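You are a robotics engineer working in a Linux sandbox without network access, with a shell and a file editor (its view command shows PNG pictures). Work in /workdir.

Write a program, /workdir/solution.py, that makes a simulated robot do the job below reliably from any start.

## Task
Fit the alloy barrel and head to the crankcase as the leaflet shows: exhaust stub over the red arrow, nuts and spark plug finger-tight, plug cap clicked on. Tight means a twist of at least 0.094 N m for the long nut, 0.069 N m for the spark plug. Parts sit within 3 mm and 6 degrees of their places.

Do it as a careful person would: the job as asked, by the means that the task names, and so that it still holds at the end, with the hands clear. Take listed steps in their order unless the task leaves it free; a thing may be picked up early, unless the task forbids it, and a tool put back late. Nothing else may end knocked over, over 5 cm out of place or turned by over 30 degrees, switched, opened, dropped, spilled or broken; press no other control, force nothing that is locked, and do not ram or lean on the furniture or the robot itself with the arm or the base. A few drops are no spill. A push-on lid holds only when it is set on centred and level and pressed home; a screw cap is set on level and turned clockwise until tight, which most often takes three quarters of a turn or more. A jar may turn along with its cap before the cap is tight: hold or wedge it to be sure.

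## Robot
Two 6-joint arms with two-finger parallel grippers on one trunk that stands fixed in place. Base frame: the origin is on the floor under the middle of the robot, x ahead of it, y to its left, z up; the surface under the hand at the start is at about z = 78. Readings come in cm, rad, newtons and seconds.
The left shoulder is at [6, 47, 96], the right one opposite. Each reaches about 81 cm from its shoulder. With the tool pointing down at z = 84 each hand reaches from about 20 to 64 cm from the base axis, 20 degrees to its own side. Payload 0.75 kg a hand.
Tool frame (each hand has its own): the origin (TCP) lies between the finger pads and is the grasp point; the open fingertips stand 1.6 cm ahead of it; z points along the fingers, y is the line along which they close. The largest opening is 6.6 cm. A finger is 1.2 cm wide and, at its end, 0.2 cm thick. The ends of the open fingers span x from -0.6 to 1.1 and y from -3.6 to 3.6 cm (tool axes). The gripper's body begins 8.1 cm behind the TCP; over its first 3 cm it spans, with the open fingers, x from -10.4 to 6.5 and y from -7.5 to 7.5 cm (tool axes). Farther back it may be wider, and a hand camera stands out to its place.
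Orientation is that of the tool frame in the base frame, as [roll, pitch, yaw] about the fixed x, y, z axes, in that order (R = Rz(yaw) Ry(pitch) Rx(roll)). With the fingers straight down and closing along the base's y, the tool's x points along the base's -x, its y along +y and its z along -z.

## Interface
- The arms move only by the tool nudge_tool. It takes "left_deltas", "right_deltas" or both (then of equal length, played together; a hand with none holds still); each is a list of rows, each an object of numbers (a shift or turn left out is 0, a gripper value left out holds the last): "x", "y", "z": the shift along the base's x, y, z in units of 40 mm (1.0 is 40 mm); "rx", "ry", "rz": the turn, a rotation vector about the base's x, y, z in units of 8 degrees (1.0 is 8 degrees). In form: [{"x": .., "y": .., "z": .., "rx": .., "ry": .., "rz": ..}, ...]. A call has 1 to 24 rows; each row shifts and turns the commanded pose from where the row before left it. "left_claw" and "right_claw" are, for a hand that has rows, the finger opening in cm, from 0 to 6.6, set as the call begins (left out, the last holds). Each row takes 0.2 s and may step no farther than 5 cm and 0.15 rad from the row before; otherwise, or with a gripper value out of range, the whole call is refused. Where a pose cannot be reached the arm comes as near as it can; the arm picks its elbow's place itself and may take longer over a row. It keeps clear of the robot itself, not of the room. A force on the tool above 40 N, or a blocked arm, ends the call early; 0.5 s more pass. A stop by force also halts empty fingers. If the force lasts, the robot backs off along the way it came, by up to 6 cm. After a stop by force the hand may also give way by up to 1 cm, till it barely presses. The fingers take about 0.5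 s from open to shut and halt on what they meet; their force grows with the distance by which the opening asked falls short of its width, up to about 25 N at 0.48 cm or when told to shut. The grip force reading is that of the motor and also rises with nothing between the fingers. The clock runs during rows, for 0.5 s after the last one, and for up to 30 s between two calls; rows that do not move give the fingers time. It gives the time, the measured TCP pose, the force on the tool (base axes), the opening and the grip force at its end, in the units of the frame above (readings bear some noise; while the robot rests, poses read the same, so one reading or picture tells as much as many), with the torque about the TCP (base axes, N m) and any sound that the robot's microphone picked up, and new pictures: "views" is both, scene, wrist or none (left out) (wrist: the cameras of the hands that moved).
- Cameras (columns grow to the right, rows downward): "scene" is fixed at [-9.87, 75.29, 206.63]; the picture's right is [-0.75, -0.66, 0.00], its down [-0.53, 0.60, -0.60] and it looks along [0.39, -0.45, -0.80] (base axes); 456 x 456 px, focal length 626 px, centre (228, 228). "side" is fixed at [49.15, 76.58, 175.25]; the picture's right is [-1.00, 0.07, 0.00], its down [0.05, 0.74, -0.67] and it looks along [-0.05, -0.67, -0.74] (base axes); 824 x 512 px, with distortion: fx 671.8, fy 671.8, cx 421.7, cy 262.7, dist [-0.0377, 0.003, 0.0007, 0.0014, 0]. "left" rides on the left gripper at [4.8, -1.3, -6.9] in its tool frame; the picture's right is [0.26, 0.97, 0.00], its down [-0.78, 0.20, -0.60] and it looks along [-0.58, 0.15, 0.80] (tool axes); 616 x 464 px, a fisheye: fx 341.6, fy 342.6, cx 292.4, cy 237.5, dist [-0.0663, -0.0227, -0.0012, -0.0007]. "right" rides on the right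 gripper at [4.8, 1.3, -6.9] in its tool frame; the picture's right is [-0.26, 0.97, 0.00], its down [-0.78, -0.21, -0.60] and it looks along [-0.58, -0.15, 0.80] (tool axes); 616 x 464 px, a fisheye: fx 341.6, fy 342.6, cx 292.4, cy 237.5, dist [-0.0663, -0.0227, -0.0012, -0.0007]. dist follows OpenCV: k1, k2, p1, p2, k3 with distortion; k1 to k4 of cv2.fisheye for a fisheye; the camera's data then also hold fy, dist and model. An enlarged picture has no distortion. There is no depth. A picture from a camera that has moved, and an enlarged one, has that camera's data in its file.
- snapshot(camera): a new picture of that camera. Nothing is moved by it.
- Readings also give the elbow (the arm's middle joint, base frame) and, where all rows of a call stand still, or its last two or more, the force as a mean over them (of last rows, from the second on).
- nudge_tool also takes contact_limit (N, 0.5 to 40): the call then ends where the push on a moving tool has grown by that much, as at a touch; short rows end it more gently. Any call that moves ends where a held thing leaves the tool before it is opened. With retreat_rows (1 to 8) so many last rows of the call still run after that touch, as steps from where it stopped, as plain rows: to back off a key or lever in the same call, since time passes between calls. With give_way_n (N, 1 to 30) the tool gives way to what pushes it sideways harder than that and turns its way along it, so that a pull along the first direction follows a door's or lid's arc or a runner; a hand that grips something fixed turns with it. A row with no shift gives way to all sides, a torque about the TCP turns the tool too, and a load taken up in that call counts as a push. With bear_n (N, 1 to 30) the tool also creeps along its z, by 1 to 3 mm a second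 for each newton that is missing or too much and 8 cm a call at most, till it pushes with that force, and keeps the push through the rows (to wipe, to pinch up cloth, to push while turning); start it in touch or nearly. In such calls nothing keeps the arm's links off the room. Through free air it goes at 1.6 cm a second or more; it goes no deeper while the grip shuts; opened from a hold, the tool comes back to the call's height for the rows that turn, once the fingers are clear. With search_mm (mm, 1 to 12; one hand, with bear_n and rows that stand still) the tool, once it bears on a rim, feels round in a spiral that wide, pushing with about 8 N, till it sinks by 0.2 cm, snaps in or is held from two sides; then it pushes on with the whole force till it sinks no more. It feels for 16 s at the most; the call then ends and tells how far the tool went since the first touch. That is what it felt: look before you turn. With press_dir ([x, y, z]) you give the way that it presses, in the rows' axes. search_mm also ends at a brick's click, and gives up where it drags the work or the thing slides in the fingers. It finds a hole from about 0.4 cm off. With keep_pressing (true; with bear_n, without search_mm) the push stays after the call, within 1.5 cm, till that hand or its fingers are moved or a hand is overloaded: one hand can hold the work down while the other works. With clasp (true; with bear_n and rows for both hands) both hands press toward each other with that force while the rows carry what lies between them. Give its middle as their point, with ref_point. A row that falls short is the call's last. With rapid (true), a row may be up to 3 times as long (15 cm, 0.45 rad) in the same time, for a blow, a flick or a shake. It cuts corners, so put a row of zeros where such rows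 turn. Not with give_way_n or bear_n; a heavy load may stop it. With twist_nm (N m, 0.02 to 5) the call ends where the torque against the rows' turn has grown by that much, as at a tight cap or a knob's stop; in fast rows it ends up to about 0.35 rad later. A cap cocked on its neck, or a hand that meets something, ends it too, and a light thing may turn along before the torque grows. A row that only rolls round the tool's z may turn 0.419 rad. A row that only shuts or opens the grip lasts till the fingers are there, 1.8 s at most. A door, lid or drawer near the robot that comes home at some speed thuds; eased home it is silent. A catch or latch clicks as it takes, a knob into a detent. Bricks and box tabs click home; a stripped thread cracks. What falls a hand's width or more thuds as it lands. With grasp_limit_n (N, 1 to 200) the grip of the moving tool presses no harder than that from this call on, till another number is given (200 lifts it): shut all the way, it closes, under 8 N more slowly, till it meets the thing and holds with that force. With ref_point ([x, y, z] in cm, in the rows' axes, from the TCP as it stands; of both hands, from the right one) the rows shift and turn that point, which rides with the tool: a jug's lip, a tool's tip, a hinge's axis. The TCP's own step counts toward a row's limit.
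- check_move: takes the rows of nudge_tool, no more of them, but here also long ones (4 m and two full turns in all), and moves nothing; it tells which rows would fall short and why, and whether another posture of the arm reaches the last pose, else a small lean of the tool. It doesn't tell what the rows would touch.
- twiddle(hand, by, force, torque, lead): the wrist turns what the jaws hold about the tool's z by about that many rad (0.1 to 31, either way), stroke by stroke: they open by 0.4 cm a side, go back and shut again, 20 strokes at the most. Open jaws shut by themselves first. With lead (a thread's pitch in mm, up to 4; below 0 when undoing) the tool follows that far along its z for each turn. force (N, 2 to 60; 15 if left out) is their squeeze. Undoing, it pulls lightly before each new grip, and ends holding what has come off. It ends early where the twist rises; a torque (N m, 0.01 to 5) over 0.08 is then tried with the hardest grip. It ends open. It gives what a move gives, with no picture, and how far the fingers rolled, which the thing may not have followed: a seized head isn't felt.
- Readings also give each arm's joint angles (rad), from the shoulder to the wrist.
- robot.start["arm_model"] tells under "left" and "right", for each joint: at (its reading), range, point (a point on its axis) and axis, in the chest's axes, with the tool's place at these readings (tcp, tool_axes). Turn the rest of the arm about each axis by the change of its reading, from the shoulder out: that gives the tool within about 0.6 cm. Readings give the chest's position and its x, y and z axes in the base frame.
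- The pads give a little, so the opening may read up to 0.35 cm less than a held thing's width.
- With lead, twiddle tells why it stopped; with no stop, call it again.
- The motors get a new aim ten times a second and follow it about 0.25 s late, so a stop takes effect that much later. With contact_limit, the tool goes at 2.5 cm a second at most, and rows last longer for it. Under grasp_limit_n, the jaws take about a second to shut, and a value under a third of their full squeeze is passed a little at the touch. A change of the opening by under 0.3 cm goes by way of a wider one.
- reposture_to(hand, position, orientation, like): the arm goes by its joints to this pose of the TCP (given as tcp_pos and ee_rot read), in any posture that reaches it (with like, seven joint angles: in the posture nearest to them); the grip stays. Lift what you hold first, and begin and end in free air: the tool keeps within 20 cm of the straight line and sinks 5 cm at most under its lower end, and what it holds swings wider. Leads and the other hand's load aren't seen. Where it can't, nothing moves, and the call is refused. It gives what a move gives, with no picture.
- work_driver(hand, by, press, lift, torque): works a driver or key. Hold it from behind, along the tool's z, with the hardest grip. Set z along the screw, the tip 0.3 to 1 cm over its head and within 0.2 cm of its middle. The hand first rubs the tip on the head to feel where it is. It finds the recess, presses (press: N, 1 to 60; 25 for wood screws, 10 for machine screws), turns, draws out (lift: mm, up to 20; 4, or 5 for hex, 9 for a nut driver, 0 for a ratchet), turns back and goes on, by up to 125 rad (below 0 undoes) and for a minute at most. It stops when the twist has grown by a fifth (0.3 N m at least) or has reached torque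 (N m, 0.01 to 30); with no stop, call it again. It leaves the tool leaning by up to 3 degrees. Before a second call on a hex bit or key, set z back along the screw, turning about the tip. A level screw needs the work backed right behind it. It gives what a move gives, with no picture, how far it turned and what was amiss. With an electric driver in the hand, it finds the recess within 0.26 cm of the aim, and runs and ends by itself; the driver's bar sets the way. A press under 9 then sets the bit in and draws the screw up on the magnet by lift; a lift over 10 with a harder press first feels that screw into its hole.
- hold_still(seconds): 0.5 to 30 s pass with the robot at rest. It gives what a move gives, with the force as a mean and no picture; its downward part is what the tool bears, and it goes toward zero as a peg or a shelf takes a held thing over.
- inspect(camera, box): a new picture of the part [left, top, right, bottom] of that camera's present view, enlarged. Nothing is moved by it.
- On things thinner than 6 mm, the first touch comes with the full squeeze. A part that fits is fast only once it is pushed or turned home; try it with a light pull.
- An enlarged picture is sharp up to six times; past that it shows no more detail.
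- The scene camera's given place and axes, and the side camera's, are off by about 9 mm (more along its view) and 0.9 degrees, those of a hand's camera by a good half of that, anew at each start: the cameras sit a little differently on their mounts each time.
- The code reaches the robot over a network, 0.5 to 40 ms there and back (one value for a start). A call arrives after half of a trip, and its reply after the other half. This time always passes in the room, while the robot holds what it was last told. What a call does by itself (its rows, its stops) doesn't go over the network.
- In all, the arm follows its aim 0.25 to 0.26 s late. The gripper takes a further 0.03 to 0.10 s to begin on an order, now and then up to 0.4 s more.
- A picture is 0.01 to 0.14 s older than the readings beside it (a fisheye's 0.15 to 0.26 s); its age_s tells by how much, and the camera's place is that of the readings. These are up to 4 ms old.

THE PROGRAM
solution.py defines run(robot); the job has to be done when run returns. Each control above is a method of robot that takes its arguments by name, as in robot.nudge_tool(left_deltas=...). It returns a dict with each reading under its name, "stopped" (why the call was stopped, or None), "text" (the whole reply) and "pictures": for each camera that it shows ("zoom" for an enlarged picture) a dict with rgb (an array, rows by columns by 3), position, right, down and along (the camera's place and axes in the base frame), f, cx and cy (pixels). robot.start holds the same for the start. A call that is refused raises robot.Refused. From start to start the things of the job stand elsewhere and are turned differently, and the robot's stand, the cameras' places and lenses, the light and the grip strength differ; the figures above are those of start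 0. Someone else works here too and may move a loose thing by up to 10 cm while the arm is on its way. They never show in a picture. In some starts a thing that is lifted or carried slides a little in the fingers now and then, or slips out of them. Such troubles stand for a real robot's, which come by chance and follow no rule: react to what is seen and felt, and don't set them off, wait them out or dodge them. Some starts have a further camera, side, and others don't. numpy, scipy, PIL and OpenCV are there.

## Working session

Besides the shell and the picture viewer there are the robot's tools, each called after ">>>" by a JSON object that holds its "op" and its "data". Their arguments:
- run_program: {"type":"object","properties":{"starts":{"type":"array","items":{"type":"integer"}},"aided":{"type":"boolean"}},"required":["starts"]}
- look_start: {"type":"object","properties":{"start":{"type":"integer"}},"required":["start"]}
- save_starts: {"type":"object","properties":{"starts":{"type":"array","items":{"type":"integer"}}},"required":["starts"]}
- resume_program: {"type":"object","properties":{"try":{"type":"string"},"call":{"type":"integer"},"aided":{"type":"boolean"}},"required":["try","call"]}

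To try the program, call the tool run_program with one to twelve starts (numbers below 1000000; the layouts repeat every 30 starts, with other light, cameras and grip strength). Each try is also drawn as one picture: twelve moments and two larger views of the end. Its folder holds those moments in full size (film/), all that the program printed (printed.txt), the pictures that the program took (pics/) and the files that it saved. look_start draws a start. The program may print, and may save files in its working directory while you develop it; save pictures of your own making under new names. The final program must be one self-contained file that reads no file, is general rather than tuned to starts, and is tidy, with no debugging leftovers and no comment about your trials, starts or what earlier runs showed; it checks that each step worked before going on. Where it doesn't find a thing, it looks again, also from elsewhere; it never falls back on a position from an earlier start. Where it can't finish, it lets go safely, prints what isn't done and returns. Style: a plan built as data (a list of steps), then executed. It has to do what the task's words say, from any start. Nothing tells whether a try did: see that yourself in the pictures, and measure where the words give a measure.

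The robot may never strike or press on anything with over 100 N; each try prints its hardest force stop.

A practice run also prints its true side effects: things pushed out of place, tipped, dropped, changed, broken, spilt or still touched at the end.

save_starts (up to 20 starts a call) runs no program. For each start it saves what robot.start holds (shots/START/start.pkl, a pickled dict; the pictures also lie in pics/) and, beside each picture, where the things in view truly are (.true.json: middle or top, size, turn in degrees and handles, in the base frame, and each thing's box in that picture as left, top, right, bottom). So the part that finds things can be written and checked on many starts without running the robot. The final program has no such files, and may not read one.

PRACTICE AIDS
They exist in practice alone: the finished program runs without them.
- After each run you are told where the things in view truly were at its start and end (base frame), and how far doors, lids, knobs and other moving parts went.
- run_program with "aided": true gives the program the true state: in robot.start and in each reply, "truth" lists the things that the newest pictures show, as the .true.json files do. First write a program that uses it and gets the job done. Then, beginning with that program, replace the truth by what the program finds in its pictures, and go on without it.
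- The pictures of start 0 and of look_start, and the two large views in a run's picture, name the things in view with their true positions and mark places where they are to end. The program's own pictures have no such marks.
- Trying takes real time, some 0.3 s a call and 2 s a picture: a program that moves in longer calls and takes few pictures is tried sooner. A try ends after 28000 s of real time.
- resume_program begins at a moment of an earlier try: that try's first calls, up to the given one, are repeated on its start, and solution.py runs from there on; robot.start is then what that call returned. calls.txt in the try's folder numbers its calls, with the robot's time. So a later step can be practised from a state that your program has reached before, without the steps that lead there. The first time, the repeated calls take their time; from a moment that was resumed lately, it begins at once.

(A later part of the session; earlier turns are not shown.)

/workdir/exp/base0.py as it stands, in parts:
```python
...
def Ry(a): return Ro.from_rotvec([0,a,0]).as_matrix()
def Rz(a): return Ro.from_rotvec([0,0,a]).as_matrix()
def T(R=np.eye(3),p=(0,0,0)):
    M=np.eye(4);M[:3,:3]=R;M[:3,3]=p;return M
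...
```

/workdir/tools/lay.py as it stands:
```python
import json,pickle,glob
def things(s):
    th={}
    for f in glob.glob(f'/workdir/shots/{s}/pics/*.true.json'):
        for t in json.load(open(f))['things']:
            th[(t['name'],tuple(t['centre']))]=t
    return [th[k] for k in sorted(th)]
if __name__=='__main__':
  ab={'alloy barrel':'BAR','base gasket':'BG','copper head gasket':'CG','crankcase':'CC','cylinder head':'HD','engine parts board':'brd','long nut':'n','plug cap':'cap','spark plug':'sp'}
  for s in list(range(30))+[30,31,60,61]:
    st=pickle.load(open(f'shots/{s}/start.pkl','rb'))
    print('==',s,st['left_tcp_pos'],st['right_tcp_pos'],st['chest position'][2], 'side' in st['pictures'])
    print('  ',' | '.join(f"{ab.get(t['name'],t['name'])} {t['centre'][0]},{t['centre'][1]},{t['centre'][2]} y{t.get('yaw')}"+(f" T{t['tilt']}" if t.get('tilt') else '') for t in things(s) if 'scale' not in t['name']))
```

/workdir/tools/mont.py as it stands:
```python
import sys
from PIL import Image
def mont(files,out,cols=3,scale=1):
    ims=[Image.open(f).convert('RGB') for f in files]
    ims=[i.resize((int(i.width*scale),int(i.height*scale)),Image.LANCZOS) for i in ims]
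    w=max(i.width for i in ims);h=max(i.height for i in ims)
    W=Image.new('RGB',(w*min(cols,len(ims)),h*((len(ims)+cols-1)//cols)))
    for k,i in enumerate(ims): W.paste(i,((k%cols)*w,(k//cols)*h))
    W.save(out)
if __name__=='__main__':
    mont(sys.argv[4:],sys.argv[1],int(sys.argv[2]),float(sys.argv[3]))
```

View /workdir/pics/m.png

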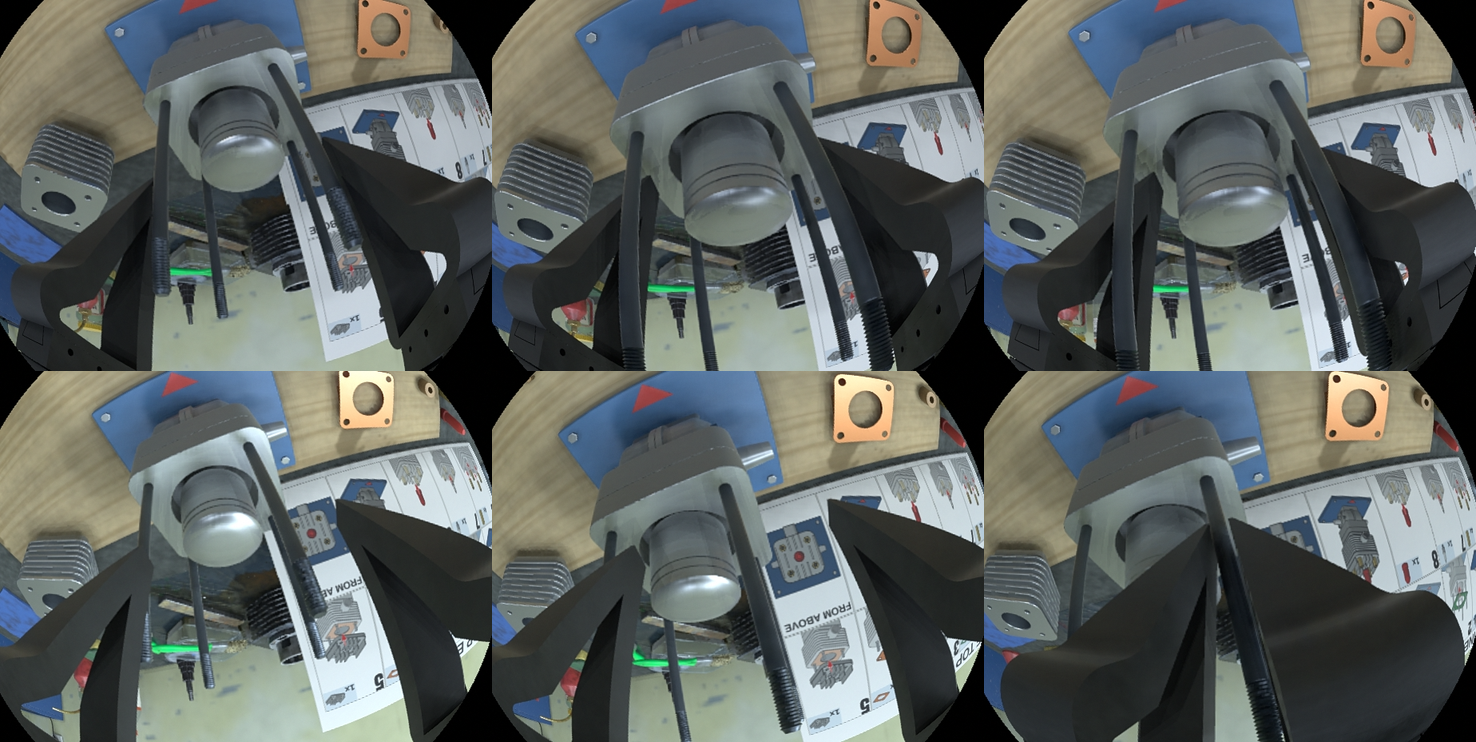

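View /workdir/runs/006_start7/film.png

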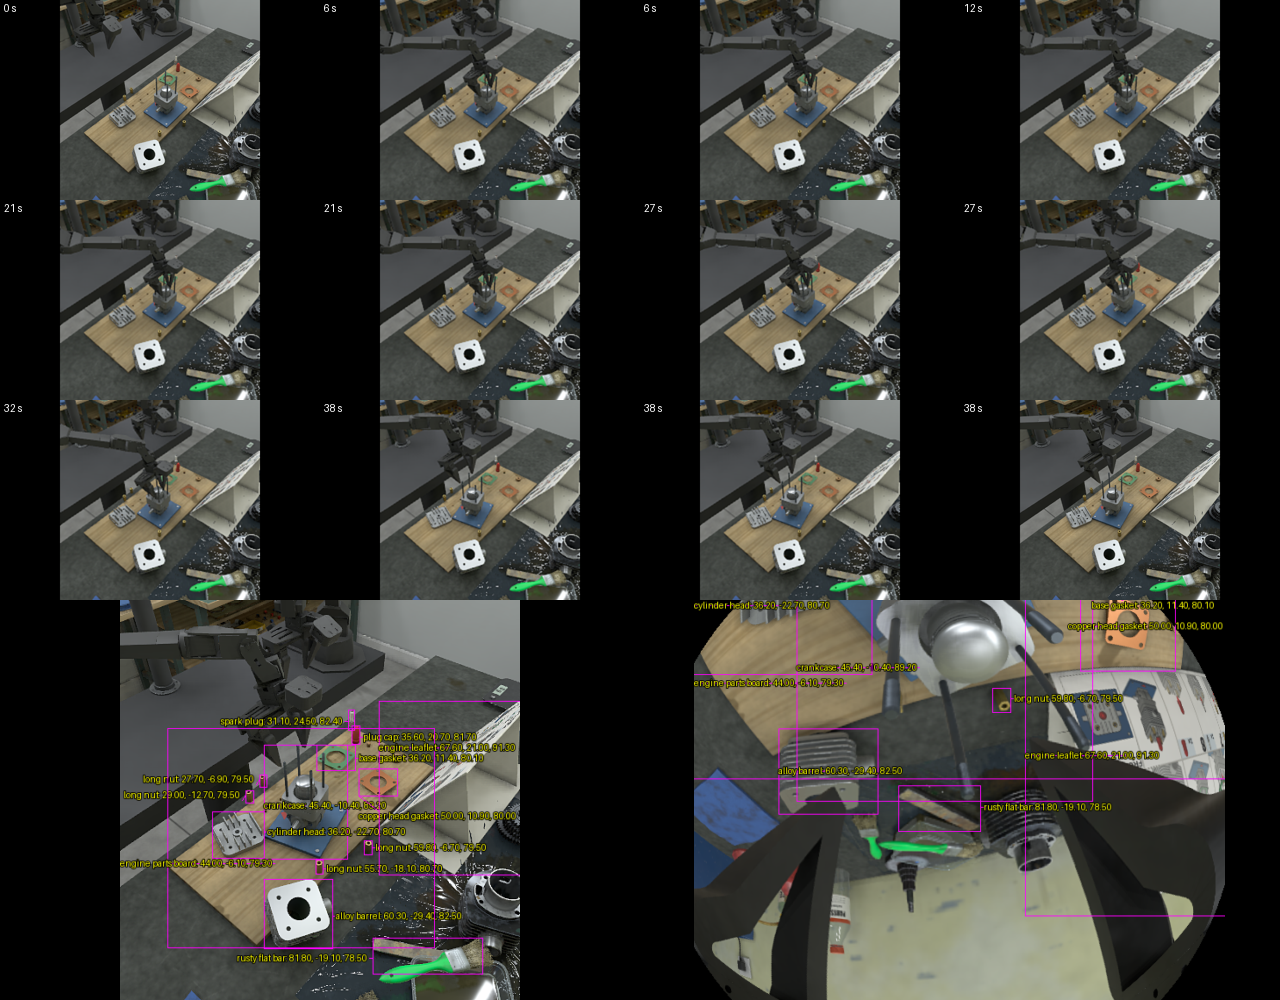

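```bash
cd /workdir
cat > src/a_geom.py <<'E'
import itertools

import cv2
import numpy as np
from scipy.spatial import ConvexHull

cv2.setNumThreads(1)

# ---------------------------------------------------------------- geometry (cm, rad)

DEG = np.pi / 180
EX, EY, EZ = np.eye(3)
norm = np.linalg.norm


def unit(v):
    v = np.asarray(v, float)
    return v / np.maximum(norm(v, axis=-1, keepdims=True), 1e-12)


def wrap(angle, period=2 * np.pi):
    return (angle + period / 2) % period - period / 2


def shift(x, y=None, z=None):
    pose = np.eye(4)
    pose[:3, 3] = x if y is None else (x, y, z)
    return pose


def turn(vector):
    pose = np.eye(4)
    pose[:3, :3] = cv2.Rodrigues(np.asarray(vector, float))[0]
    return pose


def turn_of(pose):
    """The rotation vector of a pose."""
    r = pose[:3, :3]
    sine = np.array([r[2, 1] - r[1, 2], r[0, 2] - r[2, 0], r[1, 0] - r[0, 1]]) / 2
    angle = np.arctan2(norm(sine), (np.trace(r) - 1) / 2)
    return unit(sine) * angle if angle < 3 else cv2.Rodrigues(r.copy())[0].ravel()


def inv(pose):
    out = np.eye(4)
    out[:3, :3] = pose[:3, :3].T
    out[:3, 3] = -pose[:3, 3] @ pose[:3, :3]
    return out


def apply(pose, points):
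    return np.asarray(points, float) @ pose[:3, :3].T + pose[:3, 3]


def pose_of(six):
    """The pose with this shift and rotation vector."""
    pose = turn(six[3:])
    pose[:3, 3] = six[:3]
    return pose


def six_of(pose):
    return np.r_[pose[:3, 3], turn_of(pose)]


def flat(x, y, z, yaw=0.0):
    return pose_of([x, y, z, 0, 0, yaw])


def frame(origin, z, x):
    """The pose at origin with this z axis, and its x axis as near to x as can be."""
    pose = shift(origin)
    pose[:3, 2] = unit(z)
    pose[:3, 1] = unit(np.cross(z, x))
    pose[:3, 0] = np.cross(pose[:3, 1], pose[:3, 2])
    return pose


def blend(a, b, part):
    """The pose that lies this part of the way from a to b."""
    pose = turn(part * turn_of(b @ inv(a))) @ a
    pose[:3, 3] = a[:3, 3] + part * (b[:3, 3] - a[:3, 3])
    return pose


def apart(a, b):
    """Distance and angle between two poses."""
    return norm(a[:3, 3] - b[:3, 3]), norm(turn_of(inv(a) @ b))


def yaw_of(pose):
    return np.arctan2(pose[1, 0], pose[0, 0])


def tilt_of(pose):
    return np.arccos(np.clip(pose[2, 2], -1, 1))


def ring(radius, count=24, centre=(0, 0), start=0.0):
    angles = start + np.arange(count) * 2 * np.pi / count
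    return np.c_[np.cos(angles), np.sin(angles)] * radius + centre


def rectangle(half_x, half_y, radius=0.0, centre=(0, 0), steps=5):
    """The outline of a rectangle with round corners."""
    points = []
    for k, (sx, sy) in enumerate([(1, 1), (-1, 1), (-1, -1), (1, -1)]):
        for angle in (k + np.linspace(0, 1, steps + 1 if radius else 1)) * np.pi / 2:
            points.append([sx * (half_x - radius) + radius * np.cos(angle),
                           sy * (half_y - radius) + radius * np.sin(angle)])
    return np.array(points) + centre


def at_height(outline, z):
    return np.c_[outline, np.full(len(outline), z)]


class Shape:
    """A rigid thing: points on its edges and round flanks, and convex solids that fill it."""

    def __init__(self, spacing):
        self.spacing = spacing
        self.edges = np.zeros((0, 6))     # point, tangent
        self.flanks = np.zeros((0, 8))    # point on the axis, axis, radius, slope
        self.planes = np.zeros((0, 4))    # of all solids; inside is negative
        self.firsts = []                  # each solid's first plane
        self.corners = np.zeros((0, 3))

    def _along(self, length):
        count = max(1, int(length / self.spacing + 0.37))
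        return (np.arange(count)[:, None] + 0.5) / count

    def line(self, a, b):
        a, b = np.asarray(a, float), np.asarray(b, float)
        points = a + self._along(norm(b - a)) * (b - a)
        self.edges = np.r_[self.edges, np.c_[points, np.tile(unit(b - a), (len(points), 1))]]
        return self

    def loop(self, outline, z):
        points = at_height(outline, z)
        for a, b in zip(points, np.roll(points, -1, axis=0)):
            self.line(a, b)
        return self

    def circle(self, radius, z, centre=(0, 0)):
        spokes = ring(1, max(14, int(2 * np.pi * radius / self.spacing)))
        tangents = at_height(spokes[:, ::-1] * [-1, 1], 0)
        self.edges = np.r_[self.edges, np.c_[at_height(spokes * radius + centre, z), tangents]]
        return self

    def solid(self, corners):
        planes = np.unique(ConvexHull(corners).equations.round(6), axis=0)
        self.firsts.append(len(self.planes))
        self.planes = np.r_[self.planes, planes]
        self.corners = np.r_[self.corners, corners]
        return self

    def prism(self, outline, z0, z1):
        return self.solid(np.r_[at_height(outline, z0), at_height(outline, z1)])

    def cone(self, r0, z0, r1, z1, centre=(0, 0)):
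        part = self._along(z1 - z0)
        rows = np.tile([*centre, z0, 0, 0, 1, r0, (r1 - r0) / (z1 - z0)], (len(part), 1))
        rows[:, [2, 6]] += part * [z1 - z0, r1 - r0]
        self.flanks = np.r_[self.flanks, rows]
        sides = 8 if max(r0, r1) < 0.4 else 14
        return self.solid(np.r_[at_height(ring(r0, sides, centre), z0),
                                at_height(ring(r1, sides, centre), z1)])

    def add(self, other, pose, edges=True):
        """Joins another shape, placed at pose, to this one."""
        r = pose[:3, :3].T
        if edges:
            e, f = other.edges, other.flanks
            self.edges = np.r_[self.edges, np.c_[apply(pose, e[:, :3]), e[:, 3:] @ r]]
            self.flanks = np.r_[self.flanks, np.c_[apply(pose, f[:, :3]), f[:, 3:6] @ r, f[:, 6:]]]
        self.firsts += [len(self.planes) + k for k in other.firsts]
        self.planes = np.r_[self.planes, other.planes @ inv(pose)]
        self.corners = np.r_[self.corners, apply(pose, other.corners)]
        return self

    def hides(self, points, eye, grow=-0.015):
        """Which of the points cannot be seen from the eye, all in the shape's own frame."""
        start = (points @ self.planes[:, :3].T + self.planes[:, 3] - grow).astype(np.float32)
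        rate = ((eye - points) @ self.planes[:, :3].T).astype(np.float32)
        cross = -start / np.where(rate == 0, np.float32(1e-9), rate)
        enter = np.maximum.reduceat(np.where(rate < 0, cross, 0), self.firsts, axis=1)
        leave = np.minimum.reduceat(np.where(rate < 0, 1, cross), self.firsts, axis=1)
        return (np.maximum(enter, 0) < np.minimum(leave, 1)).any(axis=1)

    def gap(self, points):
        """About how far each point lies outside the shape; negative inside."""
        outside = points @ self.planes[:, :3].T + self.planes[:, 3]
        return np.maximum.reduceat(outside, self.firsts, axis=1).min(axis=1)

    def outline(self, eye):
        """Points and tangents of the edges and silhouettes that are seen from the eye."""
        centre, axis, radius, slope = np.split(self.flanks, [3, 6, 7], axis=1)
        height = ((eye - centre) * axis).sum(axis=1, keepdims=True)
        radial = eye - centre - height * axis
        cosine = (radius + slope * height) / np.maximum(norm(radial, axis=1, keepdims=True), 1e-9)
        sine = np.sqrt(np.maximum(0, 1 - cosine ** 2))
        rows = [self.edges]
        for side in (1, -1):
            spoke = cosine * unit(radial) + side * sine * np.cross(axis, unit(radial))
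            rows.append(np.c_[centre + radius * spoke, axis + slope * spoke][sine[:, 0] > 0.1])
        rows = np.concatenate(rows)
        rows = rows[~self.hides(rows[:, :3], eye)]
        return rows[:, :3], rows[:, 3:]
E
cat > src/c_fit.py <<'E'
# ---------------------------------------------------------------- fitting shapes to pictures

class View:
    """An undistorted picture, its camera's pose, and the things that may hide others in it."""

    def __init__(self, picture, pose, screens=()):
        self.rgb = picture["rgb"]
        self.f = picture["f"]
        self.centre = np.array([picture["cx"], picture["cy"]]) - 0.5
        self.size = np.array(self.rgb.shape[1::-1])
        self.pose = pose
        self.screens = list(screens)
        self.tones = cv2.GaussianBlur(100 * np.log(self.rgb.astype(np.float32) + 40), (0, 0), 0.9)
        self._slopes = {}

    def project(self, points):
        local = apply(inv(self.pose), points)
        return local[..., :2] / np.maximum(local[..., 2:], 0.1) * self.f + self.centre

    def rays(self, pixels):
        return unit(at_height((np.atleast_2d(pixels) - self.centre) / self.f, 1)) @ self.pose[:3, :3].T

    def on_level(self, pixels, z):
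        """Where the rays through these pixels meet the level z."""
        rays, eye = self.rays(pixels), self.pose[:3, 3]
        return eye + rays * (z - eye[2]) / np.minimum(rays[:, 2:], -0.02)

    def shows(self, points, screens=()):
        pixels = self.project(points)
        shown = ((pixels > 3) & (pixels < self.size - 4)).all(axis=1)
        for shape, pose in self.screens + list(screens):
            if shown.any():
                back = inv(pose)
                shown[shown] = ~shape.hides(apply(back, points[shown]),
                                            apply(back, self.pose[:3, 3]), grow=0.06)
        return shown

    def outline(self, shape, pose, screens=()):
        """The shape's visible edge points (own frame), their pixels and the edges' normals."""
        points, tangents = shape.outline(apply(inv(pose), self.pose[:3, 3]))
        shown = self.shows(apply(pose, points), screens)
        points, tangents = points[shown], tangents[shown]
        pixels = self.project(apply(pose, points))
        along = unit(self.project(apply(pose, points + 0.01 * tangents)) - pixels)
        return points, pixels, along[:, ::-1] * [-1, 1]

    def sample(self, image, pixels):
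        return cv2.remap(image, pixels.astype(np.float32), None, cv2.INTER_LINEAR,
                         borderMode=cv2.BORDER_REPLICATE)

    def edges_near(self, pixels, normals, reach):
        """Offsets along the normals, and strengths (0 to 1), of the picture's edges nearby."""
        steps = np.arange(-reach - 2, reach + 3)
        comb = pixels[:, None] + steps[:, None] * normals[:, None]
        side = normals[:, None, ::-1] * [-1.5, 1.5]
        tones = sum(self.sample(self.tones, comb + k * side) for k in (-1, 0, 1)) / 3
        slope = norm(tones[:, 2:] - tones[:, :-2], axis=2) / 2
        before, here, after = slope[:, :-2], slope[:, 1:-1], slope[:, 2:]
        peak = (here > before) & (here >= after) & (here > 1.2)
        offsets = steps[2:-2] + 0.5 * (after - before) / np.maximum(2 * here - before - after, 1e-6)
        return np.where(peak, offsets, 0), peak * here ** 2 / (here ** 2 + 25)

    def slopes(self, scale):
        """For eight directions, how clear an edge across that direction each pixel shows."""
        if scale not in self._slopes:
            small = cv2.resize(self.tones, None, fx=1 / scale, fy=1 / scale,
                               interpolation=cv2.INTER_AREA)
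            gx, gy = (cv2.Sobel(small, -1, *d) / 8 for d in ((1, 0), (0, 1)))
            xx, xy, yy = (gx * gx).sum(axis=2), (gx * gy).sum(axis=2), (gy * gy).sum(axis=2)
            power = xx + yy + 1e-6
            angles = np.arange(8, dtype=np.float32)[:, None, None] * np.float32(np.pi / 4)
            agree = (np.cos(angles) * (xx - yy) + np.sin(angles) * 2 * xy) / power
            self._slopes[scale] = (np.maximum(agree, 0) ** 2 - 0.2) * power / (power + 20) / 0.8
        return self._slopes[scale]

    def best_shift(self, pixels, normals, reach, scale):
        """The shift, within reach pixels, that lays an outline best on edges, and its score."""
        slopes, r = self.slopes(scale), int(np.ceil(reach / scale))
        slopes = np.pad(slopes, ((0, 0), (r, r + 1), (r, r + 1)))
        cells = np.round((pixels + 0.5) / scale - 0.5).astype(int)
        bins = np.round(np.arctan2(normals[:, 1], normals[:, 0]) * 8 / np.pi).astype(int) % 8
        total = np.zeros((2 * r + 1, 2 * r + 1), np.float32)
        for (x, y), k in zip(cells, bins):
            total += slopes[k, y:y + 2 * r + 1, x:x + 2 * r + 1]
        _, score, _, where = cv2.minMaxLoc(total)
        return (np.array(where) - r) * scale, score / max(len(cells), 1)


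class Fit:
    """A fitted pose, its information matrix (own frame), and how many edge points agree."""

    def __init__(self, pose, information=None, share=0.0, count=0):
        self.pose, self.information, self.share, self.count = pose, information, share, count


def doubt(pose, place, tilt, yaw=None, height=None, about=(0, 0, 0)):
    """Information matrix (own frame) of a pose known this well (cm, degrees) at one of its points."""
    spread = np.r_[place, place, place if height is None else height,
                   np.array([tilt, tilt, tilt if yaw is None else yaw]) * DEG]
    to_base = np.kron(np.eye(2), pose[:3, :3])
    to_base[:3, 3:] = pose[:3, :3] @ np.cross(np.eye(3), about).T
    return to_base.T @ np.diag(spread ** -2.0) @ to_base


def slide_onto(view, shape, pose, reach, grain=0.15, level=False, screens=()):
    """Moves a pose across the view, by up to reach cm, to where its outline meets most edges."""
    points, pixels, normals = view.outline(shape, pose, screens)
    if len(points) < 12:
        return pose, 0.0
    middle = apply(pose, points.mean(axis=0))
    per_cm = view.f / max(apply(inv(view.pose), middle)[2], 1)
    step, score = view.best_shift(pixels, normals, min(reach * per_cm, 300),
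                                  int(np.clip(round(grain * per_cm), 1, 12)))
    if level:
        moved = view.on_level(view.project(middle) + step, middle[2])[0] - middle
    else:
        moved = view.pose[:3, :2] @ step / per_cm
    return shift(moved) @ pose, score


def edge_rates(view, pose, points, normals):
    """How far (pixels) each edge point moves along its normal with each of the pose's freedoms."""
    relative = inv(view.pose) @ pose
    local = apply(relative, points)
    depth = local[:, 2:]
    rate = np.c_[normals, -(normals * local[:, :2] / depth).sum(axis=1)] * view.f / depth
    rate = rate @ relative[:3, :3]
    return np.c_[rate, np.cross(points, rate)]


def fit_shape(views, shape, pose, prior, reach=0.3, screens=(), mean=None):
    """Refines a pose, at most reach cm off, till the shape's outline lies on the pictures' edges."""
    mean = pose if mean is None else mean
    fit = Fit(pose)
    for width in (reach, reach / 2, reach / 4, reach / 8, 0):
        rates, offsets, strengths, sigmas = [], [], [], []
        for view in views:
            points, pixels, normals = view.outline(shape, pose, screens)
            if len(points) < 8:
                continue
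            rate = edge_rates(view, pose, points, normals)
            sigma = np.clip(max(width / 2, 0.015) * np.median(norm(rate[:, :3], axis=1)), 0.8, 20)
            offset, strength = view.edges_near(pixels, normals, int(2.5 * sigma + 2))
            best = np.argsort(-strength, axis=1)[:, :5]
            rates.append(rate)
            offsets.append(np.take_along_axis(offset, best, axis=1))
            strengths.append(np.take_along_axis(strength, best, axis=1))
            sigmas.append(np.full((len(points), 1), sigma))
        if not rates:
            return Fit(pose)
        rate, offset, strength, sigma = map(np.concatenate, (rates, offsets, strengths, sigmas))
        step, drift = np.zeros(6), six_of(inv(mean) @ pose)
        for _ in range(6):
            near = np.exp(-0.5 * ((offset - (rate @ step)[:, None]) / sigma) ** 2)
            match = strength * near
            match /= match.sum(axis=1, keepdims=True) + 0.1
            information = rate.T @ (rate * match.sum(axis=1, keepdims=True) / sigma ** 2)
            pull = rate.T @ (match * offset / sigma ** 2).sum(axis=1)
            step = np.linalg.solve(information + prior, pull - prior @ drift)
        pose = pose @ pose_of(step)
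        agree = ((near > 0.3) & (strength > 0.12)).any(axis=1)
        fit = Fit(pose, information, agree.mean(), agree.sum())
    return fit
E
cat > tools/dims.py <<'E'
import sys,pickle
exec(open('/workdir/src/a_geom.py').read());exec(open('/workdir/src/c_fit.py').read())
S=3.2527
ST=[(S,S),(-S,S),(-S,-S),(S,-S)]
def campose(z):
    P=np.eye(4);M=np.c_[z['right'],z['down'],z['along']];u,_,v=np.linalg.svd(M);P[:3,:3]=u@v;P[:3,3]=z['position'];return P
def draw(view,items,img=None):
    img=view.rgb.copy() if img is None else img
    for sh,po in items:
        _,px,n=view.outline(sh,po)
        for p in px: cv2.circle(img,tuple(np.round(p*16).astype(int)),14,(255,0,255),-1,cv2.LINE_AA,4)
    return img
def save(ims,name='m',cols=3,scale=1):
    ims=[cv2.resize(i,(int(616*scale),int(616*scale)),interpolation=cv2.INTER_AREA) for i in ims]
    cols=min(cols,len(ims))
    while len(ims)%cols: ims.append(0*ims[0])
    cv2.imwrite(f'/workdir/pics/{name}.png',np.vstack([np.hstack(ims[i:i+cols]) for i in range(0,len(ims),cols)])[...,::-1])
def gasket(half=4.853,rc=1.0,bore=2.7,hole=.45,t=.1):
    s=Shape(.3).loop(rectangle(half,half,rc),t).circle(bore,t).prism(rectangle(half,half,rc,steps=2),0,t)
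    for c in ST: s.circle(hole,t,c)
    return s
def head(half=5.653,rc=1.9,t=1.0,hole=.43,rb=1.1,zb=1.7,rh=.55,top=3.0,ft=.15,y1=1.4,y2=2.8,y3=4.9,a0=1.6,b0=5.1,a1=1.6,b1=5.1,b2=1.5,b3=3.6):
    s=Shape(.3).loop(rectangle(half,half,rc),t).loop(rectangle(half,half,rc),0).prism(rectangle(half,half,rc,steps=3),0,t)
    for c in ST: s.circle(hole,t,c)
    s.circle(rb,zb).circle(rh,zb).cone(rb,t,rb,zb)
    fins=[(k*a0,k*b0,0) for k in(1,-1)]+[(k*a1,k*b1,j*y1) for k in(1,-1) for j in (1,-1)]+[(-b2,b2,j*y2) for j in(1,-1)]+[(-b3,b3,j*y3) for j in(1,-1)]
    for a,b,y in fins:
        o=rectangle(abs(b-a)/2,ft,centre=((a+b)/2,y));s.loop(o,top).prism(o,t,top)
        for p in o: s.line([*p,t+.6],[*p,top])
    return s
def barrel(h0=5.25,rc=1.6,bore=2.05,hole=.43,pitch=.7,h1=5.35,h2=5.45,h3=5.55,h4=5.65,h5=5.55,h6=5.45,h7=5.35,h8=5.25,ft=.25,rs=1.3,zs=3.0,ls=6.95,z1=6.3,hb=4.85,rcb=1.0):
    s=Shape(.3).loop(rectangle(h0,h0,rc),7).circle(bore,7).prism(rectangle(h0,h0,rc,steps=3),6.7,7)
    for c in ST: s.circle(hole,7,c)
    for k,h in enumerate([h1,h2,h3,h4,h5,h6,h7,h8]):
        z=z1-k*pitch
        s.loop(rectangle(h,h,rc),z).loop(rectangle(h,h,rc),z-ft).prism(rectangle(h,h,rc,steps=3),z-ft,z)
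    s.prism(rectangle(4,4),0,7).loop(rectangle(hb,hb,rcb),0).prism(rectangle(hb,hb,rcb,steps=2),0,.5)
    s.add(Shape(.15).cone(rs,5.6,rs,ls).circle(rs,ls).prism(ring(rs,10),3,5.6),frame([0,0,zs],-EY,EX))
    return s
def case(px=7.5,py=6.8,pt=1.0,dh=4.6,drc=1.2,dz=10.4,dz0=7.4,well=2.55,pr=2.0,pz=14.0,sr=.3,sz=20.1,ax=1.3,ay0=4.5,ay1=6.3,bx=6.3,by=5.6,br=.48,bz=1.3,cz=4.5,cl=6.8,cr0=.9,cr1=.7):
    s=Shape(.35).loop(rectangle(px,py),pt).loop(rectangle(px,py),0).prism(rectangle(px,py),0,pt)
    s.loop(np.array([[ax,-ay0],[-ax,-ay0],[0,-ay1]]),pt)
    for c in rectangle(bx,by): s.circle(br,bz,c)
    s.loop(rectangle(dh,dh,drc),dz).loop(rectangle(dh,dh,drc),dz0).prism(rectangle(dh,dh,drc,steps=3),dz0,dz).circle(well,dz).cone(pr,dz,pr,pz).prism(ring(1.6,10),pz,pz+.6)
    for c in ST: s.cone(sr,dz,sr,sz-.1,c).circle(sr-.07,sz,c)
    s.prism(rectangle(3.5,4.2),pt,dz0)
    for k in (1,-1): s.add(Shape(.2).cone(cr0,4.8,cr1,cl).circle(cr1,cl).prism(ring(1.6,8),3,4.8),frame([0,0,cz],k*EX,EZ))
    return s
import inspect as _i
def bundle(fn,views,poses,free=None,fixed=(),iters=6,sig0=3,**init):
    par={k:v.default for k,v in _i.signature(fn).parameters.items()};par.update(init)
    names=[k for k in (free or par) if k not in fixed];n=len(names)
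    for it in range(iters):
        sh=fn(**par);sig=max(.8,sig0*.7**it)
        alts=[fn(**{**par,k:par[k]+1e-6}) for k in names]
        N=n+6*len(views);H=np.eye(N)*1;H[:n,:n]*=30;g=np.zeros(N);rows=[]
        for i,(v,po) in enumerate(zip(views,poses)):
            pts,px,nr=v.outline(sh,po);J=np.zeros((len(pts),N));J[:,n+6*i:n+6*i+6]=edge_rates(v,po,pts,nr)
            for j,a in enumerate(alts):
                p2,px2,_=v.outline(a,po)
                if len(p2)!=len(pts):
                    from scipy.spatial import cKDTree
                    d,ix=cKDTree(p2).query(pts);px2=np.where(d[:,None]<1e-4,px2[ix],px)
                J[:,j]=((px2-px)*nr).sum(1)/1e-6
            o,s=v.edges_near(px,nr,int(2.5*sig+2));rows.append((J,o,s))
        J,o,s=map(np.concatenate,zip(*rows));x=np.zeros(N)
        for _ in range(8):
            m=s*np.exp(-.5*((o-(J@x)[:,None])/sig)**2);m/=m.sum(1,keepdims=True)+.1
            A=J.T@(J*m.sum(1,keepdims=True))/sig**2+H;x=np.linalg.solve(A,J.T@(m*o).sum(1)/sig**2)
        for j,k in enumerate(names): par[k]+=x[j]
        for i in range(len(views)): poses[i]=poses[i]@pose_of(x[n+6*i:n+6*i+6])
    sd=np.sqrt(np.diag(np.linalg.inv(A)))
    print(fn.__name__,', '.join(f'{k}={par[k]:.3f}'+(f'(±{sd[j]:.2f})' if sd[j]>.015 else '') for j,k in enumerate(names)),'match',m.sum(1).mean().round(2))
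    return fn(**par),par
def initfit(v,sh,po,reach=3,n=12,spread=3,grain=.25,r2=.5):
    best=None;rng=np.random.default_rng(0)
    for k in range(n):
        p=po@pose_of(np.r_[rng.normal(0,.5,3),rng.normal(0,spread*DEG,3)]*(k>0))
        p,sc=slide_onto(v,sh,p,reach,grain)
        f=fit_shape([v],sh,p,doubt(p,2,5),r2);f=fit_shape([v],sh,f.pose,doubt(p,2,5),r2/2)
        if best is None or f.share>best.share: best=f
    return best
E
cat > exp/d1.py <<'E'
exec(open('/workdir/tools/dims.py').read())
log=pickle.load(open('runs/005_start17/log.pkl','rb'))
ims=[]
for tag,fn,po,kw in [('bg',gasket,flat(36.2,11.5,80,-84*DEG),{}),('cg',gasket,flat(50,11,80,-98*DEG),dict(half=4.553,bore=2.2)),('head',head,flat(34.5,-33.4,79.2,(37+90)*DEG),{}),('barrel',barrel,flat(52.9,-25.5,80.2,33*DEG)@shift(0,.65,0),{}),('case',case,flat(49,-6,79.2,-90*DEG),{})]:
    vs=[View(z,campose(z)) for z in log if z['tag']==tag]
    fs=[initfit(v,fn(**kw),po) for v in vs];print(tag,[round(f.share,2) for f in fs])
    ps=[f.pose for f in fs]
    sh,par=bundle(fn,vs,ps,fixed=['t'] if fn is gasket else [],iters=8,sig0=4,**kw)
    for v,p in zip(vs,ps): print('   ',np.round(p[:3,3]-po[:3,3],2),np.round(turn_of(p@inv(po))/DEG,1))
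    ims+=[draw(v,[(sh,p)]) for v,p in zip(vs,ps)][1:3] if fn is not gasket else []
save(ims)
E
time python3 exp/d1.py
```

```text
bg [np.float64(0.47), np.float64(0.52)]
gasket half=4.790, rc=1.294(±0.03), bore=2.730, hole=0.156 match 0.62
    [ 1.1  -0.33 -5.06] [-2.4  1.   0.5]
    [ 3.27 -2.48 -3.6 ] [-0.1  0.5  0.5]
cg [np.float64(0.57)]
gasket half=4.200, rc=0.962(±0.02), bore=2.420, hole=0.434 match 0.87
    [ 3.85 -2.07 -3.36] [-0.2  0.7  0.6]
head [np.float64(0.55), np.float64(0.38), np.float64(0.43), np.float64(0.48)]
head half=5.462, rc=1.838, t=1.349, hole=0.441, rb=1.206, zb=2.494, rh=0.600, top=3.771, ft=0.134, y1=1.483, y2=3.203, y3=4.973, a0=1.946, b0=5.214, a1=1.963, b1=5.208, b2=1.666, b3=3.712 match 0.69
    [ 2.77 -0.92 -4.64] [-2.7 -2.7  3.5]
    [ 3.15  0.56 -2.26] [-4.7  0.4  3.9]
    [ 3.23 -4.01 -3.43] [-3.7 -0.8  3.8]
    [-1.43  1.94 -4.18] [-2.6  1.1  4. ]
barrel [np.float64(0.53), np.float64(0.43), np.float64(0.55), np.float64(0.48)]
barrel h0=5.109, rc=1.480, bore=1.910, hole=0.251, pitch=0.814, h1=5.112, h2=5.119, h3=5.126, h4=5.133, h5=4.754, h6=4.901, h7=4.346, h8=4.287, ft=0.293, rs=1.450, zs=2.996, ls=6.761, z1=6.258, hb=4.137, rcb=0.786(±0.06) match 0.55
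    [ 2.56 -0.14  1.72] [ 1.6 -7.1  2.5]
    [0.8  0.18 0.6 ] [  3.2 -10.5   4.6]
    [-0.56  2.21 -2.77] [-0.7 -3.   4. ]
    [ 3.42 -0.96  0.84] [ -5.1 -12.    3.4]
case [np.float64(0.46), np.float64(0.5), np.float64(0.44), np.float64(0.51)]
case px=7.832, py=7.154, pt=0.853, dh=4.344, drc=1.079(±0.03), dz=10.649, dz0=7.019, well=2.451, pr=2.067, pz=14.000(±0.18), sr=0.279, sz=20.445(±0.02), ax=1.725(±0.02), ay0=5.015, ay1=6.943(±0.02), bx=6.711, by=6.008, br=0.414, bz=1.094, cz=4.890, cl=7.136, cr0=0.789, cr1=0.600 match 0.59
    [ 2.89 -0.19 -2.11] [-2.7  0.3  2.5]
    [ 2.45  1.16 -0.96] [-3.9 -2.6  3.4]
    [ 4.3  -1.05 -0.77] [-2.2 -1.9  2.6]
    [-1.16  1.99 -3.46] [-4.7 -0.7  3.9]
real	0m24.379s
user	0m35.695s
sys	0m0.172s
```

View /workdir/pics/m.png

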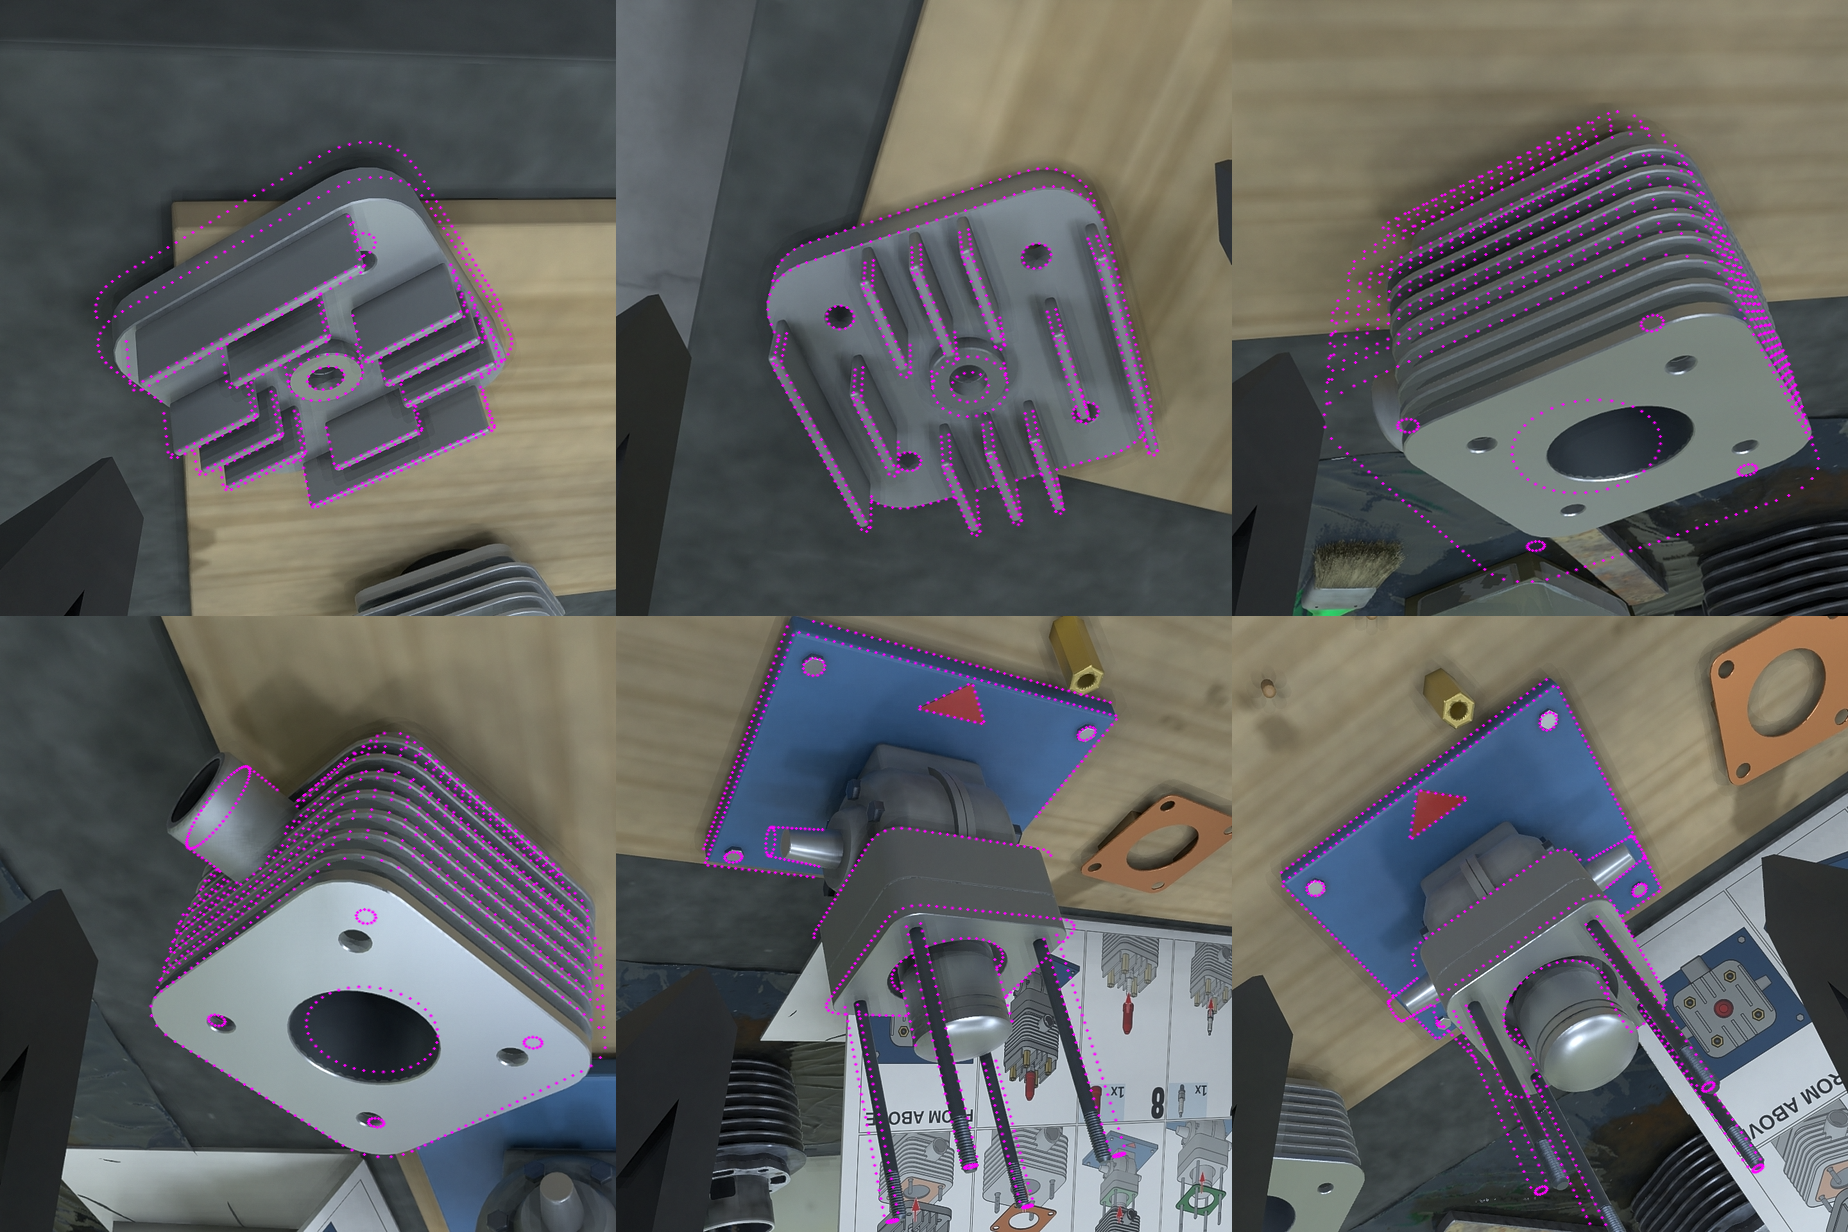

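```bash
cd /workdir; cat > exp/d2.py <<'E'
exec(open('/workdir/tools/dims.py').read())
from scipy.optimize import least_squares
log=pickle.load(open('runs/005_start17/log.pkl','rb'))
def pointba(tag,po,fn,x0,obs):
    vs=[View(z,campose(z)) for z in log if z['tag']==tag][:len(obs)];n=len(x0)
    def res(x):
        P=fn(*x[:n]);r=[]
        for i,(v,(off,o)) in enumerate(zip(vs,obs)):
            ix=[k for k,p in enumerate(o) if p]
            r.append((v.project(apply(po@pose_of(x[n+6*i:n+6*i+6]),np.array(P)[ix]))-(np.array([o[k] for k in ix])-off)).ravel())
        return np.concatenate(r)
    r=least_squares(res,np.r_[x0,np.zeros(6*len(vs))],loss='soft_l1');print(tag,r.x[:n].round(3),np.sqrt((r.fun**2).mean()))
    ps=[po@pose_of(r.x[n+6*i:n+6*i+6]) for i in range(len(vs))]
    return vs,ps,r.x[:n]
Q=[(1,-1),(-1,-1),(1,1),(-1,1)]
def cpts(by,ax,ay0,ay1,pt,s,dz,sz): return [(a*6.4,b*by,1.05) for a,b in Q]+[(0,-ay1,pt),(ax,-ay0,pt),(-ax,-ay0,pt)]+[(a*s,b*s,dz) for a,b in Q]+[(a*s,b*s,sz) for a,b in Q]
N=None
po=flat(49,-6,79.2,-90*DEG)
vs,ps,x=pointba('case',po,cpts,[5.7,1.6,4.8,6.6,.8,3,10,20],[
((0,0),[(235,164),(464,277),(177,372),N,(365,209),(325,229),(378,254),(293,347),(406,393),(253,449),N,(302,483),(439,523),(251,586),(376,612)]),
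((616,0),[(814,49),(1086,118),(735,239),N,(971,68),(919,91),(985,108),(917,315),(1039,326),(860,388),N,(969,552),(1104,545),(899,603),(1022,590)]),
((1232,0),[(1316,271),(1549,103),(1444,407),(1639,274),(1420,174),(1411,222),(1467,183),(1474,390),(1593,310),(1537,460),N,(1563,567),(1712,471),N,(1757,548)]),
((0,616),[(566,660),(541,866),(284,627),N,(572,777),(533,746),(530,797),(433,900),(437,977),(290,873),N,(366,1131),(382,1187),(203,1092),(239,1151)])])
def setS(s): ST[:]=[(s,s),(-s,s),(-s,-s),(s,-s)]
def withS(fn):
    def g(s=3.0,**k): setS(s);return fn(**k)
    g.__name__=fn.__name__;g.__signature__=_i.Signature([_i.Parameter('s',1,default=3.0)]+list(_i.signature(fn).parameters.values()));return g
sh,par=bundle(withS(case),vs,ps,fixed=['px'],iters=10,sig0=4,s=x[5],by=x[0],bx=6.4,ax=x[1],ay0=x[2],ay1=x[3],pt=.8,bz=1.05,br=.4,dz=x[6],sz=x[7],dh=4.15,dz0=6.8,well=2.4,pr=1.95,cl=6.5,cr0=.8,cr1=.6,cz=4.6)
for v,p in zip(vs,ps): print('   ',np.round(p[:3,3]-po[:3,3],2),np.round(turn_of(p@inv(po))/DEG,1))
ims=[draw(v,[(sh,p)]) for v,p in zip(vs,ps)][1::2]
s=par['s'];setS(s)
po=flat(34.5,-33.4,79.2,(37+90)*DEG)
def hp(zb,top,b3,y3,b2,y2): return [(s,s,1),(-s,s,1),(-s,-s,1),(s,-s,1),(0,0,zb),(b3,y3,top),(-b3,y3,top),(-b3,-y3,top),(b3,-y3,top),(b2,y2,top),(-b2,y2,top),(-b2,-y2,top),(b2,-y2,top)]
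vs,ps,x=pointba('head',po,hp,[1.7,3,3.4,4.6,1.5,2.9],[
((0,0),[(349,300),(210,394),(305,526),(433,451),(324,429),(333,243),(159,370),(318,582),(468,501),(313,326),(237,384),(336,527),(402,486)]),
((616,0),[(983,260),N,N,N,(941,378),(975,267),(757,388),(928,504),(1105,429),(945,337),(851,387),(952,469),(1034,432)]),
((1232,0),[(1455,316),(1523,461),(1701,412),(1652,256),(1584,380),(1389,355),(1481,524),(1769,448),(1717,256),(1470,391),(1508,469),(1703,417),(1675,333)])])
k=s/3.2527
sh,par=bundle(head,vs,ps,iters=10,sig0=4,half=5.46*k,rc=1.84*k,t=1.,hole=.41,rb=1.1,zb=x[0],rh=.55,top=x[1],ft=.13,y1=1.48*k,y2=x[5],y3=x[3],a0=1.95*k,a1=1.95*k,b0=5.2*k,b1=5.2*k,b2=x[4],b3=x[2])
for v,p in zip(vs,ps): print('   ',np.round(p[:3,3]-po[:3,3],2),np.round(turn_of(p@inv(po))/DEG,1))
ims+=[draw(v,[(sh,p)]) for v,p in zip(vs,ps)][1:3]
po=flat(52.9,-25.5,80.2,33*DEG)@shift(0,.65,0)
def bp(h): return [(-s,s,7),(-s,-s,7),(s,-s,7),(s,s,7),(0,0,7)]
vs,ps,x=pointba('barrel',po,bp,[1],[
((0,616),[(383,929),(210,1023),(308,1171),(462,1098),(341,1061)]),
((616,616),[(1064,980),(866,1061),(957,1126),(1128,1062),(1005,1061)]),
((1232,616),[(1744,1056),(1587,941),(1453,1023),(1601,1119),(1596,1039)])])
def btop(h0=4.75,rc=1.6,bore=2.0,hole=.4):
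    t=Shape(.3).loop(rectangle(h0,h0,rc),7).circle(bore,7).prism(rectangle(h0,h0,rc,steps=3),6.7,7)
    for c in ST: t.circle(hole,7,c)
    return t
sh,par=bundle(btop,vs,ps,iters=10,sig0=4)
for v,p in zip(vs,ps): print('   ',np.round(p[:3,3]-po[:3,3],2),np.round(turn_of(p@inv(po))/DEG,1))
pickle.dump(ps,open('exp/bps.pkl','wb'))
ims+=[draw(v,[(sh,p)]) for v,p in zip(vs,ps)][1:3]
save(ims)
E
time python3 exp/d2.py
```

```text
case [ 5.72   1.559  4.83   6.547  0.928  2.791 10.498 19.647] 0.742787545818493
case s=2.814, py=6.798, pt=0.853, dh=3.912, drc=0.959(±0.02), dz=10.524, dz0=6.576, well=2.539, pr=1.997, pz=14.000(±0.18), sr=0.265, sz=19.835, ax=1.650(±0.02), ay0=4.766, ay1=6.610(±0.02), bx=6.427, by=5.731, br=0.396, bz=1.139, cz=4.828, cl=6.208, cr0=0.755, cr1=0.599 match 0.84
    [ 2.09 -0.53 -0.21] [-3.  -1.9  2.5]
    [1.39 0.49 0.  ] [-3.5 -2.4  3.6]
    [ 3.11 -0.92  0.69] [-3.2 -2.7  2.3]
    [-1.46 -0.11 -1.69] [-3.4 -0.5  3.8]
head [1.637 2.775 3.229 4.356 1.449 2.815] 1.480415417698795
head half=4.715, rc=1.559, t=1.138, hole=0.381, rb=1.062, zb=1.787, rh=0.534, top=2.948, ft=0.121, y1=1.300, y2=2.814, y3=4.372, a0=1.739, b0=4.598, a1=1.732, b1=4.602, b2=1.478, b3=3.296 match 0.82
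    [ 1.56 -0.67 -0.51] [-2.7 -1.1  3.6]
    [ 1.46  0.19 -0.15] [-3.7 -1.3  3.6]
    [ 2.03 -1.71 -0.05] [-3.2 -1.3  3.9]
barrel [1.] 0.3560509660809113
btop h0=4.712, rc=1.595, bore=2.058, hole=0.390 match 0.87
    [ 1.49 -0.46 -0.72] [-2.6 -0.9  3.2]
    [ 1.03  0.7  -0.33] [-3.5 -1.1  4.2]
    [-1.23  0.55 -1.31] [-2.9  0.4  4. ]
real	0m6.657s
user	0m8.801s
sys	0m0.152s
```

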